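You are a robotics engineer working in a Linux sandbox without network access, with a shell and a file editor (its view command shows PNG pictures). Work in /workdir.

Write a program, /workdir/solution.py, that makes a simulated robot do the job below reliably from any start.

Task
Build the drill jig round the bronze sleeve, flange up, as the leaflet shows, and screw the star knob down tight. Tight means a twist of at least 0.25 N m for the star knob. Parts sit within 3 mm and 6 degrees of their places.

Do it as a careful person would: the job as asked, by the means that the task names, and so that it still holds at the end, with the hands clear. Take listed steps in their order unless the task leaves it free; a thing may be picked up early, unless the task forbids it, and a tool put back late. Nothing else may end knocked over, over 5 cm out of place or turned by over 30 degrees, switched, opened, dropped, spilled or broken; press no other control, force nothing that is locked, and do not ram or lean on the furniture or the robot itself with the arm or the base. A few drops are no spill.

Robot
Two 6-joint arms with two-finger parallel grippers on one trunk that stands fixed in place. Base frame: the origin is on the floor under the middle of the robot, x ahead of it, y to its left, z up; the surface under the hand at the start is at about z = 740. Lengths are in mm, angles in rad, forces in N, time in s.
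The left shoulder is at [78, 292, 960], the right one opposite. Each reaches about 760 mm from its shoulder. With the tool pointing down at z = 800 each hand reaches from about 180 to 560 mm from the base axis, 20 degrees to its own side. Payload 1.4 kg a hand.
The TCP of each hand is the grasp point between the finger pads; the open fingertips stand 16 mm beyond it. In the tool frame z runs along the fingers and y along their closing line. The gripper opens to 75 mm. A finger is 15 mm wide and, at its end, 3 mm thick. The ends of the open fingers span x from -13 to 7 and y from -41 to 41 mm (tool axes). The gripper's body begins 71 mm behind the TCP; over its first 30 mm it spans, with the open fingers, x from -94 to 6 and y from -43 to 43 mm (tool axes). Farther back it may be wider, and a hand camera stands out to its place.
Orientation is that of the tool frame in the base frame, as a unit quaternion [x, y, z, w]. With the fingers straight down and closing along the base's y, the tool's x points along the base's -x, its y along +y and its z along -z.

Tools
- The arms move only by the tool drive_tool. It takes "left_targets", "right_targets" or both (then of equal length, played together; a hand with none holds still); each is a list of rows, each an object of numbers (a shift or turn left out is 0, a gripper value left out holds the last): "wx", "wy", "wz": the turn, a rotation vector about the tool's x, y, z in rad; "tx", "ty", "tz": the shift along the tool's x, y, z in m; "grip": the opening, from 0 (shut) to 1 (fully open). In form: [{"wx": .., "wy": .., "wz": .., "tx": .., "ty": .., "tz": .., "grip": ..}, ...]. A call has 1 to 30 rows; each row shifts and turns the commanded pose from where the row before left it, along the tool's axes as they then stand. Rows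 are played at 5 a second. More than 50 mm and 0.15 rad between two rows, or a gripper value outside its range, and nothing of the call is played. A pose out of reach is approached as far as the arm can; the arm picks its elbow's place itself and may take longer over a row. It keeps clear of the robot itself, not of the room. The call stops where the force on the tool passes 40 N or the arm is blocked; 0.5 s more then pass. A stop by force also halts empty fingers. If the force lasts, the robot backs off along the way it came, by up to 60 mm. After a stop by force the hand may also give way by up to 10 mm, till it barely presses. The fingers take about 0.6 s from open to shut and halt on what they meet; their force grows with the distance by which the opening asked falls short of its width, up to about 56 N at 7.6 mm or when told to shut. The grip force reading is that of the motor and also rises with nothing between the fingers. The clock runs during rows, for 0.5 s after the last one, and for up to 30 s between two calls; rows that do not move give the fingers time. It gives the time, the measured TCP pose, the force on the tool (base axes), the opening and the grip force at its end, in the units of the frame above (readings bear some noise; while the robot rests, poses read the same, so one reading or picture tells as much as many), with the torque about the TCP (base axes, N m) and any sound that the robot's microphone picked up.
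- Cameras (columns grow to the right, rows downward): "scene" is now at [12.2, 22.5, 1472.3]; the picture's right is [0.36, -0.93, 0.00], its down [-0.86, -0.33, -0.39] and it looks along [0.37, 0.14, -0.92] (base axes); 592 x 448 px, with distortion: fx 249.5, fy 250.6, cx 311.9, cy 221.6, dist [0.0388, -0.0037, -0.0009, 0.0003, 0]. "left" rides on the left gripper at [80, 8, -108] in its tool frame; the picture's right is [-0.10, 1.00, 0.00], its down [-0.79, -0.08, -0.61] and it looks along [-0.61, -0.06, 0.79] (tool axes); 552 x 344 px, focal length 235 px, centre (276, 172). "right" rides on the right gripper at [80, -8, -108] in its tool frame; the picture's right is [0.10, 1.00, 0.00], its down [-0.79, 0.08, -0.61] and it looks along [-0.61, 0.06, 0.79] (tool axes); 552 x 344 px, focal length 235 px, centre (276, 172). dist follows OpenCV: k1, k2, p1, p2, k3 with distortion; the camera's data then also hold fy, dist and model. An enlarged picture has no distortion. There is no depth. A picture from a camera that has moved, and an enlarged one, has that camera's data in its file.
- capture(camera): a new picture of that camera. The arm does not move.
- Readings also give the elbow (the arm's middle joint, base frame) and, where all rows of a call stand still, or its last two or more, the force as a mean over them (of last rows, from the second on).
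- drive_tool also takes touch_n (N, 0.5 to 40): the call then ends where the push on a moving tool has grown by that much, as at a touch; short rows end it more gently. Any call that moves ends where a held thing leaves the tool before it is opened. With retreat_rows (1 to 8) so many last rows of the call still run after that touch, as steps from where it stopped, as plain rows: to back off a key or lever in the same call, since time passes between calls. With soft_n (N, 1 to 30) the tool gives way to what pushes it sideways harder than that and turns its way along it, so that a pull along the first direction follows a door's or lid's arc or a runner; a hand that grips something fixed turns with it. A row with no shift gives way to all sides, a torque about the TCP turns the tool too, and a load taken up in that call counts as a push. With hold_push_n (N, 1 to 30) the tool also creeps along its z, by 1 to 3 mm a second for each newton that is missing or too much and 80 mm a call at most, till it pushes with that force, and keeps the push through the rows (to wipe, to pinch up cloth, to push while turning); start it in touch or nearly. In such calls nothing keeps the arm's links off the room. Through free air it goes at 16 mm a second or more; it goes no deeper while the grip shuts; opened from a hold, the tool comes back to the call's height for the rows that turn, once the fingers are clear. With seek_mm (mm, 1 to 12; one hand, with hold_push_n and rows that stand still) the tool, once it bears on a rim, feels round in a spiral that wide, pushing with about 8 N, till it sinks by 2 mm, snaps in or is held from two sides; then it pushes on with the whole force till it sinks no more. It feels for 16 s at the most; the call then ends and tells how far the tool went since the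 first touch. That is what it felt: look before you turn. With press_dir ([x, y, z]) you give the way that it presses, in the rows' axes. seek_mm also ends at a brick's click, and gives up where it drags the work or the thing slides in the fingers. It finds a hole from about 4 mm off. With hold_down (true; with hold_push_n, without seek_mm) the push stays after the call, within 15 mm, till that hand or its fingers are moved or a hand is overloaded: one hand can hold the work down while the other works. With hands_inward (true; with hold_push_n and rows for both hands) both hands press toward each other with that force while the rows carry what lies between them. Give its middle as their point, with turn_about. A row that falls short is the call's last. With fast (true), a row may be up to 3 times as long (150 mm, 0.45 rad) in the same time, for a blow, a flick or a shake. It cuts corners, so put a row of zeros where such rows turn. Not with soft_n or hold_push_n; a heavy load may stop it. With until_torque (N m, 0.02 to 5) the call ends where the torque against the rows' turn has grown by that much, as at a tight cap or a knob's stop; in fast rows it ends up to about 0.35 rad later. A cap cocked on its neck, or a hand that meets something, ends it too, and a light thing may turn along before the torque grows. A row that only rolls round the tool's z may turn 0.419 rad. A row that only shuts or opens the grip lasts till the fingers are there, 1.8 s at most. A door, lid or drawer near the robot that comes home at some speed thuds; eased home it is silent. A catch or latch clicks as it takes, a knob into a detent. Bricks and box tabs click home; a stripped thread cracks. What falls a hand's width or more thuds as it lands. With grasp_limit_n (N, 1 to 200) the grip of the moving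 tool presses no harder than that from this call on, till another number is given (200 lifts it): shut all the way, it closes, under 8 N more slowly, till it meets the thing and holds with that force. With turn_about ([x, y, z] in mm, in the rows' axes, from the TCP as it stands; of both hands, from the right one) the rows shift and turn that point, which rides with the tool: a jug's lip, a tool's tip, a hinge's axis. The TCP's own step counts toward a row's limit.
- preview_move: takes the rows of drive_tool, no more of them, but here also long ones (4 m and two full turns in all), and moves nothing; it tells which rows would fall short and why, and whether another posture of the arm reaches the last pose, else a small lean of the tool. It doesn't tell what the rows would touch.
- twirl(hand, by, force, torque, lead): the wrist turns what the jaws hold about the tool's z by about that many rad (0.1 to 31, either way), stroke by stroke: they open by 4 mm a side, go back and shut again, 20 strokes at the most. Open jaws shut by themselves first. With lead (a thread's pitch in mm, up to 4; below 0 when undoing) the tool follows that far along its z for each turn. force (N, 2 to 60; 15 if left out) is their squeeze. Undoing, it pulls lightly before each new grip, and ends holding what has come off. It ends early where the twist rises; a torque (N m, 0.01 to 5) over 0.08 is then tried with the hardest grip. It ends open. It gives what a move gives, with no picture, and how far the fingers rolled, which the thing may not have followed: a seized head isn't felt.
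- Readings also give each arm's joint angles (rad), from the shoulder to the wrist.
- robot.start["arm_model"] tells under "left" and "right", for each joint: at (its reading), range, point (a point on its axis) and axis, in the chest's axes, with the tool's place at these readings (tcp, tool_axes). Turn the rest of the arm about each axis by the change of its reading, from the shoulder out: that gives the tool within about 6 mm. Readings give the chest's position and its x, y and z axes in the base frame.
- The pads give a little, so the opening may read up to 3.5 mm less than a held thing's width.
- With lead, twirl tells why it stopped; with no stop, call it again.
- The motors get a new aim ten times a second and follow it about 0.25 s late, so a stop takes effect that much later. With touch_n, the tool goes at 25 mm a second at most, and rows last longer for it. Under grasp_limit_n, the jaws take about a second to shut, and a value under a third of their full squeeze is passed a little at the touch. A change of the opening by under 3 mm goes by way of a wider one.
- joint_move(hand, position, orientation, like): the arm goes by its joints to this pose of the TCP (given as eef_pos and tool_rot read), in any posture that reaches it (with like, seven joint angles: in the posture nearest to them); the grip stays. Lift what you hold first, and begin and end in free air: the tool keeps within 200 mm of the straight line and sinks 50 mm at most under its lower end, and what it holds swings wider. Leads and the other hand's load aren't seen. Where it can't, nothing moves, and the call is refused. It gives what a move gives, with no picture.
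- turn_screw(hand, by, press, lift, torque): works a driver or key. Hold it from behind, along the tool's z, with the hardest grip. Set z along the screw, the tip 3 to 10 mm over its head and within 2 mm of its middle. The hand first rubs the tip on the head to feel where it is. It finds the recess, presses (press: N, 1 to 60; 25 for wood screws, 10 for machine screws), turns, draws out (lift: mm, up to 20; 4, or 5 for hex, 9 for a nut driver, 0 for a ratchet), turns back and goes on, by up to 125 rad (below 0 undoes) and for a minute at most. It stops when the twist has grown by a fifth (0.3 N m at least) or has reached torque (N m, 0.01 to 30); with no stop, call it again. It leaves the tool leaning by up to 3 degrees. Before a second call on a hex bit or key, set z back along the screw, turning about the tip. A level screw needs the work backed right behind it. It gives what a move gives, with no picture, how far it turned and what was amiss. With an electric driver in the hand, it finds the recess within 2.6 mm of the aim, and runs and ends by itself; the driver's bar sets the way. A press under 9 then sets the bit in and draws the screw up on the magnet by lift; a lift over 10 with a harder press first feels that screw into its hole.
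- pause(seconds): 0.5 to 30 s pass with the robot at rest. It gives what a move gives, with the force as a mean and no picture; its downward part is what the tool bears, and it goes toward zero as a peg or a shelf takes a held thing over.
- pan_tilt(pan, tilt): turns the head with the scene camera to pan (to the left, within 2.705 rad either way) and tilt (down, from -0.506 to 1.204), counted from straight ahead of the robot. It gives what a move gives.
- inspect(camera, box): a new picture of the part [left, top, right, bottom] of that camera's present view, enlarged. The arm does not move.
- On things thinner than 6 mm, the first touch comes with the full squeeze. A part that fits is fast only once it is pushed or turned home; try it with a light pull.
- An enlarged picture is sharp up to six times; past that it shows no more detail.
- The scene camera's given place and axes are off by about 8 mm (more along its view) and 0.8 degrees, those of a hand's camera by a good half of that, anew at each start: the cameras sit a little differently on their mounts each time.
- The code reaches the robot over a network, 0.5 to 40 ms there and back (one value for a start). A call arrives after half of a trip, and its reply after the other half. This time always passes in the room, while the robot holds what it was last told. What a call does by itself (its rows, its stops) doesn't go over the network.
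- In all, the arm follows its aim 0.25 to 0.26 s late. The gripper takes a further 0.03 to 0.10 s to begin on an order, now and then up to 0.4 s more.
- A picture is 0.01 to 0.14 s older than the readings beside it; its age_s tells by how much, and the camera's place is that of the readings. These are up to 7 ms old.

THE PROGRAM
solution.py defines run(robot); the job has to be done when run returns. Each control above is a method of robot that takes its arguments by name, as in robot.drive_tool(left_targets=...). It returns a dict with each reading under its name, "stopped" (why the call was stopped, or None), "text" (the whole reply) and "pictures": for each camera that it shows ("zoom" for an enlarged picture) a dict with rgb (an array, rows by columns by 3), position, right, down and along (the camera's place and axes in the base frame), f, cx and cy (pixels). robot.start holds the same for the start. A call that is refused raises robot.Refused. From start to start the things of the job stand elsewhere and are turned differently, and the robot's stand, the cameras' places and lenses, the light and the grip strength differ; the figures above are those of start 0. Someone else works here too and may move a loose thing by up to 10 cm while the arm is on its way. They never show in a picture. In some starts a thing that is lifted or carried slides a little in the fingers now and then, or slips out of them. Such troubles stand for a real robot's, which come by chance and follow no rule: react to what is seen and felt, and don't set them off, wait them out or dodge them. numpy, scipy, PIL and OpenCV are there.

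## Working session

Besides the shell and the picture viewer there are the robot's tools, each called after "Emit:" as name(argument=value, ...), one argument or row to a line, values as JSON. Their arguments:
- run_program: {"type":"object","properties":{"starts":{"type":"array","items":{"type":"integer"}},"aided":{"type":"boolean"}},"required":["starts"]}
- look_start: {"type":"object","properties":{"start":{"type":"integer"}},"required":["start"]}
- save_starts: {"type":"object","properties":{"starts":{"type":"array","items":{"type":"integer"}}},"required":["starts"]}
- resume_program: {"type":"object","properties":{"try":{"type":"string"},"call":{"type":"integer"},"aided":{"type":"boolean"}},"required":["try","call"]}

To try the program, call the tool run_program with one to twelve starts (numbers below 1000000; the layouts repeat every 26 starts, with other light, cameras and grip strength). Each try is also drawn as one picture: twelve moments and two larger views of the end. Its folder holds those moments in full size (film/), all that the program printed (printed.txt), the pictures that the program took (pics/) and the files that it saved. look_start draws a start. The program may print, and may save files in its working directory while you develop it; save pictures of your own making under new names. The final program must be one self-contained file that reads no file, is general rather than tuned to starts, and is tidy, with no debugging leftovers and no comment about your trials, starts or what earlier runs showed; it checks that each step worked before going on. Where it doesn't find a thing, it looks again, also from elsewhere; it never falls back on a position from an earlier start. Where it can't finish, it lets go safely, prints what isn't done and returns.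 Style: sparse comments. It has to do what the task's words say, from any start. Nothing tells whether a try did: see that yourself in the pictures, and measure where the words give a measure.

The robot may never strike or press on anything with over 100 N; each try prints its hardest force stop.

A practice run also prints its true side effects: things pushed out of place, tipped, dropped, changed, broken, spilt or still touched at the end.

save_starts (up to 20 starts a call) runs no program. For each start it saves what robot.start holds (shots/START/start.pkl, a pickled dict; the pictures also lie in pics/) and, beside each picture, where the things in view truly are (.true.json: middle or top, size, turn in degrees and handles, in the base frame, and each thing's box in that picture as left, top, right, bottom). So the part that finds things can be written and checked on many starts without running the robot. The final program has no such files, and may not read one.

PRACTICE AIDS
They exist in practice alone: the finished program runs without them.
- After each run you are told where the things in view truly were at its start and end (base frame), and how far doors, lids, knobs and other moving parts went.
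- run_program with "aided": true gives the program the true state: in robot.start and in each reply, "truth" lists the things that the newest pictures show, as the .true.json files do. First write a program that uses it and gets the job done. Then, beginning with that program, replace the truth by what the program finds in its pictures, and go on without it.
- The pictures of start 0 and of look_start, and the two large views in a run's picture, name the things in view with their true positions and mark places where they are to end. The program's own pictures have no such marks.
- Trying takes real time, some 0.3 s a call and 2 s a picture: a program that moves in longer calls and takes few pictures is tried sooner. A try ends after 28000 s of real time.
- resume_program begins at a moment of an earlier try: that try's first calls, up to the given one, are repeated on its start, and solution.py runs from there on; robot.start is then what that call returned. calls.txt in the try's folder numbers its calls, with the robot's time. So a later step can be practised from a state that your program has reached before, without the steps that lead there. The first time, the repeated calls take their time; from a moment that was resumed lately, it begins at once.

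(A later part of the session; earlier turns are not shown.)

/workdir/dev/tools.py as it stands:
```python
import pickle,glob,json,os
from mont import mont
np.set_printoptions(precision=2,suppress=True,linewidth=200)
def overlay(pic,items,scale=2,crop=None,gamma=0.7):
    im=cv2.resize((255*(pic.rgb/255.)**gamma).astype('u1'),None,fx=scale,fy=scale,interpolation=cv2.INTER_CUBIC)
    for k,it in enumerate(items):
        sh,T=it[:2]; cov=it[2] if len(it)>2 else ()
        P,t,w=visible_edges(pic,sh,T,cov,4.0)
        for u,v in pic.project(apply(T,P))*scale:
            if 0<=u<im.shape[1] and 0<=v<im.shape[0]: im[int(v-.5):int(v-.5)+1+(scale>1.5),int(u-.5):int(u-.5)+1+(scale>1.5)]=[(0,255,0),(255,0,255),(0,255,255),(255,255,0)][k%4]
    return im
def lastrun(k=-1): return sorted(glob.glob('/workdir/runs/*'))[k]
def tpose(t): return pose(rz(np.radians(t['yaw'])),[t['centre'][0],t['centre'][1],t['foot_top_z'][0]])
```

```bash
cd /workdir/dev && sed -n 261,500p job.py; cat dbg.py
```

```text
            spiral *= np.minimum(turn[::-1] / 2, 1)[:, None]
            arm.play(tremble([arm.nearest(self.tool(entry - 6, *d)) for d in spiral], 1.0, 1.0))
            if entered():
                return
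            arm.ease(self.tool(entry + 7), force=self.weight * UP)
        raise Setback(f"the {self.step.kind} does not go in")

    def thread(self):
        aside = self.approach()
        for entry in self.step.entries:
            self.enter(entry, aside if entry == STUD_TOP else 0)

    def height_seen(self):
        """The height of the part, let go of, over the fixture's foot."""
        z = self.part()[2, 3]
        pic = self.view_fixture((self.thing.shape, self.place(z), 2.0))
        covers = self.job.covers(pic, self.arm)
        covers = [(shape, T, -0.3 if shape is self.fixture.shape else margin) for shape, T, margin in covers]
        spread = [0.4, 0.4, 5, 0.004, 0.004, 0.1 if self.step.kind == "knob" else 0.004]
        turns = (0, -0.26, 0.26, 0.52) if self.step.kind == "knob" else (0,)
        fit = max((fit_shape(pic, self.thing.shape, self.place(h) @ pose(rz(a)), spread, covers, 6)
                   for h in {z, self.step.seat} for a in turns), key=lambda f: f.support)
        keep("seat", pic, self.thing.shape, fit.T, covers)  #D
        D = inv(self.place(0)) @ fit.T
        print("  seen %.2f" % fit.support, fit.seen, D[:3, 3] - self.step.seat * UP)  #D
        if fit.support < 0.4:
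            raise Setback(f"the {self.step.kind} is not seen in its place")
        return D[2, 3], yaw_of(D)

    def seat(self):
        """Push the part home and let go of it."""
        arm, seat = self.arm, self.step.seat
        arm.ease(self.tool(seat + 4), 3.0, force=self.weight * UP)
        for push in (2, 7, 14):
            arm.ease(self.tool(seat - 2), 1.5, 1.2 + push / 20, force=-push * UP)
            print("  seat push", push, self.part()[:3, 3] - seat * UP)  #D
            if self.part()[2, 3] > seat + 4 and self.look(True)[2, 3] > seat + 4:
                continue
            self.job.let_go(arm, self.thing)
            if self.height_seen()[0] < seat + 2:
                return
            arm.grip(0)
            arm.load = self.load
        raise Setback(f"the {self.step.kind} sticks")

    def stroke_range(self, z):
        """The yaws between which the hand can turn the knob."""
        others, ends = self.job.nearby(self.fixture.T[:3, 3], self.fixture), []
        for sense in (-1, 1):
            for a in sense * np.arange(0, 4.5, 0.06):
                T = self.load.tool(self.place(z) @ pose(rz(a)))
                if self.arm.solve(T, 0.15) is None or clearance(T, 75, others) < 15:
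                    break
            ends.append(self.yaw + a - 0.06 * sense)
        return ends

    def turning(self, z, end, pace):
        """The joints' way round the stud from the present yaw to end."""
        turns = np.linspace(0, end - self.yaw, 2 + int(abs(end - self.yaw) / pace))[1:]
        return [self.arm.nearest(self.load.tool(self.place(z) @ pose(rz(a)))) for a in turns]

    def twist(self):
        """The torque in N m with which the soft wrist, lagging behind its order, turns the knob clockwise."""
        arm = self.arm
        order = fk(arm.hand, ik(arm.hand, arm.order, True) - arm.trim)
        return -rotvec(order[:3, :3] @ arm.read_pose()[:3, :3].T)[2] * STIFFNESS[5] / 1000

    def turn(self, z, end):
        """Turn the held knob clockwise to the yaw end; tells whether it came tight on the way."""
        arm, near = self.arm, False
        while self.yaw > end + 0.12:
            if near:
                arm.play(self.turning(z, self.yaw - 0.075 - 0.1 * min(self.torque(), 0.5), 0.2) * 4, force=-1 * UP)
            else:
                near = not arm.play(self.turning(z, end, 0.06)[:15], force=-3 * UP, until_torque=0.2)
            self.job.check_hold(arm)
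            self.yaw += wrap(yaw_of(self.part()))
            print("  turn", near, "%.2f" % self.twist(), "%.3f" % self.yaw, self.part()[:3, 3], arm.reply[arm.hand + "_torque"], arm.width())  #D
            if self.torque() > TIGHT and self.twist() > TIGHT:
                return True
            near = self.torque() > 0.2 or (near and arm.reply["stopped"] is not None)
        return False

    def torque(self):
        """The clockwise torque on the knob as the motors tell it, their friction included."""
        return self.arm.reply[self.arm.hand + "_torque"][2]

    def screw(self):
        """Turn the knob down stroke by stroke till it is tight."""
        arm, knob = self.arm, self.thing
        z = self.part()[2, 3]
        low, high = self.stroke_range(z)
        print("  strokes", low, self.yaw, high)  #D
        for _ in range(40):
            tight = self.turn(z, low)
            self.job.let_go(arm, knob)
            arm.grip(75)
            self.load.grasp = grasp_for(knob, 0.0)
            if not tight:
                back = self.yaw + knob.period * int((high - self.yaw) / knob.period)
                arm.play(self.turning(z, back, 0.12))
                self.yaw = back
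                arm.settle(self.tool(z), PINCH, 1.5, 2.0, first=1.3)
            z, spin = self.height_seen()
            if tight and z > self.step.seat + 2.5:
                raise Setback("the knob binds before it is down")
            if tight:
                return
            self.yaw += wrap(spin, knob.period)
            arm.settle(self.tool(z), PINCH, 1.0, 1.5, first=1.2)
            arm.grip(knob.width + 8)
            arm.grip(0)
            arm.load = self.load
        raise Setback("the knob does not come tight")


class Job(Handler):
    def carry(self, choose, things):
        """Make the move that choose(things, arms) gives, weighed anew once the hand has seen the part."""
        move = choose(things, self.arms)
        if move is None:
            raise Setback(f"there is no way to move the {things[0].kind}")
        if not self.use(move.arm):
            return
        arm, thing = move.arm, move.thing
        self.regard(arm, thing, move.lean)
        move = choose([thing], [arm])
        if move is None:
            return
        print(thing.kind, arm.hand, "cost %.1f" % move.cost, np.degrees([move.lean, move.yaw]), move.spot is not None and move.spot[:2, 3], "t", arm.reply["clock"])  #D
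        self.pick(arm, thing, move.lean)
        if move.spot is not None:
            return self.put_down(arm, move.spot)
        step = STEPS[len(self.fitted)]
        fitting = Fitting(self, arm, step, self.jig, move.yaw)
        fitting.thread()
        fitting.screw() if step.kind == "knob" else fitting.seat()
        self.mark_fitted()
        self.withdraw(arm, max(self.jig.T[2, 3] + STUD_TOP + 35 - arm.target()[2, 3], 40))

    def mark_fitted(self):
        step = STEPS[len(self.fitted)]
        self.fitted.append(step)
        self.jig.shape = built(len(self.fitted))
        if step.kind in ("sleeve", "plate"):
            self.jig.width, tips, self.jig.period = GRIPS[step.kind]
            self.jig.tips = step.seat + tips

    def bring_jig(self):
        """Slide the jig to where the arms can work on it, after clearing its way."""
        plan = self.best_slide()
        if plan is None:
            raise Setback("the jig cannot be brought within reach")
        shift, way, blockers = plan
        print("slide", shift, way.arm.hand, np.degrees([way.lean, way.yaw]), [t.kind for t in blockers])  #D
        if blockers:
            area = swept(self.jig, shift)
            return self.carry(lambda things, arms: self.best_ferry(things[0], arms, [], area), blockers)
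        if self.use(way.arm):
            self.regard(way.arm, self.jig, way.lean)
            self.slide(way.arm, way, shift)

    def advance(self):
        step = STEPS[len(self.fitted)]
        for kind in ("base", step.kind):
            if not self.of_kind(kind):
                raise Setback("missing " + kind)  #D
                self.hunt(kind)
        if not self.jig_in_reach():
            return self.bring_jig()
        self.carry(lambda things, arms: self.best_move(step, things, arms), self.of_kind(step.kind))

    def stow(self, arm):
        """Put the held part back on the table, or a pillar in its holder."""
        thing, grasp = arm.load.thing, arm.load.grasp
        thing.T = arm.pose() @ grasp
        if np.hypot(*(thing.T[:2, 3] - self.jig.T[:2, 3])) < 90:
            arm.ease(shifted(arm.pose(), UP * max(self.jig.T[2, 3] + STUD_TOP + 12 - thing.T[2, 3], 5)), 3.0,
                     force=WEIGHTS[thing.kind] * UP)
        if thing.kind == "pillar":
            options = [(*self.best_fit(arm, thing, grasp, step, holder), step, holder) for holder in self.of_kind("holder")
                       for x in HOLDER_X for step in [Step("pillar", x, 6, (20,))]]
            best = cheapest(options)
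            if best:
                fitting = Fitting(self, arm, best[2], best[3], best[1])
                fitting.thread()
                fitting.seat()
                return self.withdraw(arm, 55)
        lean = np.arccos(-grasp[2, 2])
        spots = sorted(self.spots(thing, arm, lean), key=lambda s: s[0])[:12]
        best = cheapest((cost + rough, T) for rough, spot in spots for cost, T in self.ways_to_place(arm, thing, grasp, spot)[:1])
        if best is None:
            raise Setback(f"there is no room to put the {thing.kind} down")
        self.put_down(arm, best[1])

    def recover(self):
        """Empty the hands and take stock anew."""
        for arm in self.arms:
            load, arm.load = arm.load, None
            if load:
                arm.play([arm.aim] * 5)
            if load and arm.width() > load.thing.width - 6:
                arm.load = load
                self.stow(arm)
            arm.force = np.zeros(3)
        self.survey()

    def work(self):
        troubled, setbacks = True, 0
        for _ in range(70):
            try:
                if troubled:
                    self.recover()
                troubled = False
                self.advance()
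            except Setback as trouble:
                print("SETBACK", trouble, self.busy and self.busy.reply["clock"])  #D
                troubled, setbacks = True, setbacks + 1
            flush()  #D
            if len(self.fitted) == len(STEPS) or setbacks > MAX_SETBACKS:
                break
        for arm in self.arms:
            self.park(arm)
        if len(self.fitted) < len(STEPS):
            print("Not done:", ", ".join(step.kind for step in STEPS[len(self.fitted):]))


MAX_SETBACKS = 3


def run(robot):
    Job(robot).work()


import pickle
np.set_printoptions(precision=2, suppress=True, linewidth=200)
KEPT, DRIFT, SETTLE, LOG = [], [], [], []
def keep(tag, pic, shape=None, T=None, covers=()):
    P = None
    if shape is not None:
        P = pic.project(apply(T, visible_edges(pic, shape, T, covers, 4.0)[0]))
    KEPT.append(dict(tag=tag, jpg=cv2.imencode('.jpg', pic.rgb, [1, 97])[1], uv=P, place=pic.place, f=pic.f, centre=pic.centre, T=T, tool=getattr(pic, 'tool', None)))
def flush():
    pickle.dump((DRIFT, SETTLE), open('stat.pkl', 'wb'))
    pickle.dump(KEPT, open('kept.pkl', 'wb'))
KIND={'jig base':'base','rest ring':'ring','bronze sleeve':'sleeve','guide pillar':'pillar','bush plate':'plate','drill bush':'bush','clamping collar':'collar','star knob':'knob','pillar holder':'holder'}
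def true_things(robot):
    r = robot.capture(camera='scene')
    return [Thing(KIND[t['name']], pose(rz(np.radians(t['yaw'])), [*t['centre'][:2], t['foot_top_z'][0]])) for t in r['truth'] if t['name'] in KIND]
def trace(a):
    e = a.read_joints() - ik(a.hand, a.order, True)
    head = a.reply['text'].split('clock')[0].strip()
    if np.abs(e).max() > 0.25 and not a.reply['stopped']: print('TRACE', a.reply['clock'], head[:400], 'order', ik(a.hand, a.order, True), 'read', a.read_joints(), a.reply[a.hand + '_joint angles'])

def show_stock(job, plan):
    print('STOCK', [(t.kind, *t.T[:2, 3].round().astype(int).tolist(), *([] if t.standing() else ['LYING'])) for t in job.things], 'missing', job.missing())
    if len(SHOWN) and job.robot.start.get('truth'):
        print('TRUTH', [(KIND[t['name']], *np.round(t['centre']).astype(int).tolist(), round(t['yaw']), round(t['tilt'])) for t in job.robot.capture(camera='scene')['truth'] if t['name'] in KIND])
    img = plan.pic.rgb.copy()
    for t in job.things:
        for u, v in plan.pic.project(apply(t.T, visible_edges(plan.pic, t.shape, t.T, (), 6.0)[0])).astype(int):
            cv2.circle(img, (int(u), int(v)), 0, (255, 0, 255), -1)
    SHOWN.append(1)
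    cv2.imwrite('stock%d.jpg' % len(SHOWN), img[..., ::-1])
SHOWN = []

class Quiet:
    """Debug prints go to log.txt; only the main lines are printed."""
    f = None
_print = print
def print(*a, **k):
    if Quiet.f is None: Quiet.f = open('log.txt', 'w')
    _print(*a, file=Quiet.f, flush=True)
    if str(a[0]).startswith(('SETBACK', 'Not done', 'Done')): _print(*a)
```

View /workdir/start0/pics/000_scene.png

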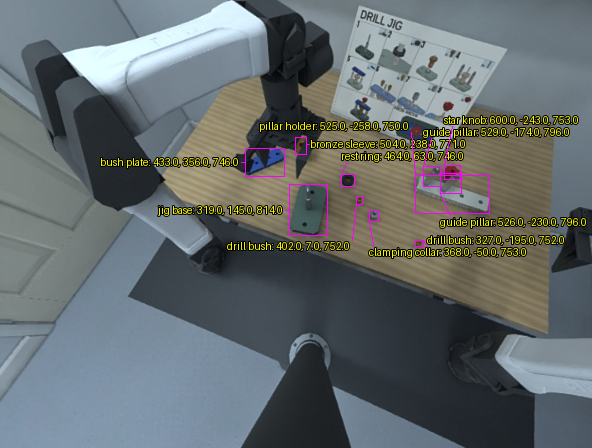

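```bash
cd /workdir && ls runs | tail -30; cat dev/off.py dev/sv1.py dev/plan1.py dev/plan2.py dev/kv.py; ls runs/026_start5; ls dev/*.pkl; nproc; free -g
```

```text
011_start6
011_start7
011_start8
011_start9
012_start0
012_start3
013_start0
013_start3
014_start0
015_start0
016_start0
017_start3
017_start5
018_start0
019_start0
020_start0
021_start0
022_start0
023_start0
024_start2
025_start2
025_start3
026_start1
026_start11
026_start4
026_start5
026_start6
026_start7
026_start8
026_start9
import json,sys,time
src=''.join(open(f).read() for f in open('files.txt').read().split()); exec(src)
class R: start={h+k:v for h,y in (('left',450),('right',-450)) for k,v in (('_tool_rot',[0,1,0,0]),('_eef_pos',[210,y,1000]),('_gripper_width',75))}
def layout(k):
    T=json.load(open(f'/workdir/shots/{k}/pics/000_scene.true.json'))['things']
    if k:
        L=pickle.load(open(f'/workdir/runs/011_start{k}/log.pkl','rb'))
        T=max((e['truth'] for e in L if e.get('truth')),key=len) if isinstance(L,list) else T
    return [Thing(KIND[t['name']], pose(rz(np.radians(t['yaw'])), [*t['centre'][:2], t['foot_top_z'][0]])) for t in T if t['name'] in KIND]
exec(open('tools.py').read())
def load(k):
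    L=pickle.load(open(f'/workdir/runs/011_start{k}/log.pkl','rb'))
    return [Picture(e['pic']) for e in L if e['tag'] in('wide','tile')]
exec(open('off.py').read())
ims=[]
for k in map(int,sys.argv[1:]):
    t0=time.time(); LOG.clear()
    p=Plan(load(k)); t1=time.time(); tab=p.table(); lf=p.leaflet(tab); t2=time.time()
    th=p.things(tab,lf,['base','holder','plate','sleeve','knob','ring','pillar','pillar','collar','bush','bush'],SHAPES['base'])
    tr=layout(k); out=[]
    for t in tr:
        c=[u for u in th if u.kind==t.kind]
        u=min(c,key=lambda u:np.linalg.norm(u.T[:2,3]-t.T[:2,3])) if c else None
        out.append('%s %s'%(t.kind,'MISSING' if u is None else '%d,%d%s'%(*(u.T[:2,3]-t.T[:2,3]),'' if u.standing() else ' LYING')+(' y%d'%np.degrees(wrap(yaw_of(u.T)-yaw_of(t.T),np.pi/(3 if t.kind=='knob' else 1))) if t.kind in('base','plate','holder','knob') else '')))
    print(k,'%.1f %.1f %.1f s'%(t1-t0,t2-t1,time.time()-t2),len(lf),'; '.join(out)); print('    ',' '.join('%s:%.2f/%.2f%s'%(l[0][:3],l[1],l[5],'' if l[4]>.9 else '(%.1f %s)'%(l[4],l[3])) for l in LOG if l[1]>.4))
    ims.append(overlay(p.pic,[(t.shape,t.T) for t in lf+th],1))
mont(ims[:4],'/workdir/pics/a.png',2,0.5)
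exec(open('off.py').read())
def make(k):
    j=Planner(R); j.slid=False; p=Plan(load(k)); j.table=p.table(); lf=p.leaflet(j.table)
    j.things=lf+p.things(j.table,lf,j.missing(),None,[]); j.jig=j.of_kind('base')[0]
    return j
import os
for k in map(int,sys.argv[1:]):
    f=f'lay{k}.pkl'
    if not os.path.exists(f):
        j=make(k); pickle.dump((j.table,[(t.kind,t.T) for t in j.things]),open(f,'wb'))
    j=Planner(R); j.slid=False; j.table,th=pickle.load(open(f,'rb')); j.things=[Thing(*a) for a in th]; j.jig=j.of_kind('base')[0]
    for a in j.arms: a.sightings=[1]
    t0=time.time(); out=[]
    ok=j.jig_in_reach()
    if not ok:
        s=j.best_slide()
        if s is None: print(k,'NO SLIDE'); continue
        out.append('SLIDE %s by %s %s %d c%.1f blockers %s (%.0fs)'%(j.jig.T[:2,3].round(),s[0][:2].round(),s[1].arm.hand,np.degrees(s[1].lean),s[1].cost,[t.kind for t in s[2]],time.time()-t0))
        for t in s[2]:
            m=j.best_ferry(t,j.arms,[],swept(j.jig,s[0])); out.append('clear %s %s'%(t.kind,m and '%s%d->%s'%(m.arm.hand[0],np.degrees(m.lean),m.spot[:2,3])))
            if m: t.T=m.spot
        j.jig.T=shifted(j.jig.T,s[0])
    for step in STEPS:
        for n in range(3):
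            t0=time.time(); m=j.best_move(step,j.of_kind(step.kind),j.arms)
            if m is None: out.append(step.kind+' IMPOSSIBLE'); m=Move(0,j.of_kind(step.kind)[0],j.busy,0,0,None); break
            out.append('%s %s%d c%.1f%s (%.0fs)'%(step.kind,m.arm.hand[0],round(np.degrees(m.lean)),m.cost,'' if m.spot is None else ' ->%s'%m.spot[:2,3],time.time()-t0)); j.busy=m.arm
            if m.spot is None: break
            m.thing.T=m.spot
        j.things.remove(m.thing); j.fitted.append(step); j.jig.shape=Shape(120).add(j.jig.shape,(0,0,0)).add(m.thing.shape,(step.x,0,step.seat))
    print(k,'; '.join(out),flush=True)
exec(open('off.py').read())
k=int(sys.argv[1]); nfit=int(sys.argv[2])
j=Planner(R); j.slid=False; j.table,th=pickle.load(open(f'lay{k}.pkl','rb')); j.things=[Thing(*a) for a in th]; j.jig=j.of_kind('base')[0]
if len(sys.argv)>3: j.jig.T[:2,3]=[float(sys.argv[3]),float(sys.argv[4])]
for a in j.arms: a.sightings=[1]
for step in STEPS[:nfit]:
    t=j.of_kind(step.kind)[0]
    j.things.remove(t); j.fitted.append(step); j.jig.shape=Shape(120).add(j.jig.shape,(0,0,0)).add(t.shape,(step.x,0,step.seat))
step=STEPS[nfit]; thing=j.of_kind(step.kind)[0]; fixture=j.jig
print(j.jig.T[:3,3], np.degrees(yaw_of(j.jig.T)))
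heights = np.linspace(step.seat, step.entries[0] + 10, 2 + int((step.entries[0] - step.seat) / 40))
others=j.nearby(fixture.T[:3,3],thing,fixture)
for arm in j.arms:
  for lean in LEANS[:5]:
    grasp=grasp_for(thing,lean); out=[]
    for yaw in np.arange(0, 6.28, np.pi if step.kind == "plate" else np.pi / 12):
        places=[fixture.level() @ pose(rz(yaw), [step.x, 0, z]) for z in heights]
        tools=[P@inv(grasp) for P in places]
        q=[arm.solve(T) for T in tools]
        if any(x is None for x in q):
            if step.kind=='plate': out.append('%d noik %s'%(np.degrees(yaw),[ (None if ik(arm.hand,T) is None else (ik(arm.hand,T).round(2), round(arm.trunk_room(ik(arm.hand,T))))) for T in tools[:1]]))
            continue
        opening=min(thing.width+16,75)
        room = min(clearance(T, opening, others) for T in tools)
        own = clearance(tools[0], opening, apply(places[0], thing.shape.skin))
        tight=[min(clearance(T, w, fixture.points()) for T in tools) for w in (thing.width, opening - 7)]
        out.append('%d: r%.0f o%.1f t%.1f/%.1f'%(round(np.degrees(yaw)),min(room,99),own,*tight))
    print(arm.hand,round(np.degrees(lean)),'; '.join(out))
"""kv.py RUN pattern|indices... : montage of kept pictures with fitted edges"""
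import sys,pickle,glob,cv2,numpy as np,re
from mont import mont
from PIL import Image,ImageDraw
run=sorted(glob.glob('/workdir/runs/'+sys.argv[1]+'*'))[-1] if not sys.argv[1].endswith('$') else '/workdir/runs/'+sys.argv[1][:-1]
K=pickle.load(open(run+'/kept.pkl','rb'))
if len(sys.argv)==2: print(' '.join('%d:%s'%(i,k['tag'].replace(' ','_')) for i,k in enumerate(K))); sys.exit()
cols,scale=int(sys.argv[2]),float(sys.argv[3]); ims=[]
for a in sys.argv[4:]:
    raw=a.endswith('r'); a=a.rstrip('r'); k=K[int(a)]; im=cv2.imdecode(k['jpg'],1)
    im=(255*np.clip(im/max(np.percentile(im,99),1),0,1)**.7).astype('u1'); im=cv2.resize(im,None,fx=scale,fy=scale,interpolation=cv2.INTER_AREA if scale<1 else cv2.INTER_CUBIC)
    if k['uv'] is not None and not raw:
        for u,v in k['uv']*scale:
            if 0<=u<im.shape[1] and 0<=v<im.shape[0]: im[int(v),int(u)]=(0,255,0)
    cv2.putText(im,a+' '+k['tag'],(16,14),0,.45,(255,255,0),1); ims.append(im)
mont(ims,'/workdir/pics/a.png',cols)
calls.txt
film
film.png
kept.pkl
log.txt
pics
printed.txt
solution.py
stat.pkl
stock1.jpg
stock2.jpg
stock3.jpg
stock4.jpg
dev/err1.pkl
dev/fing.pkl
dev/lay1.pkl
dev/lay10.pkl
dev/lay11.pkl
dev/lay12.pkl
dev/lay2.pkl
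dev/lay3.pkl
dev/lay4.pkl
dev/lay5.pkl
dev/lay6.pkl
dev/lay7.pkl
dev/lay8.pkl
dev/lay9.pkl
2
               total        used        free      shared  buff/cache   available
Mem:               3           0           3           0           0           3
Swap:              0           0           0
```

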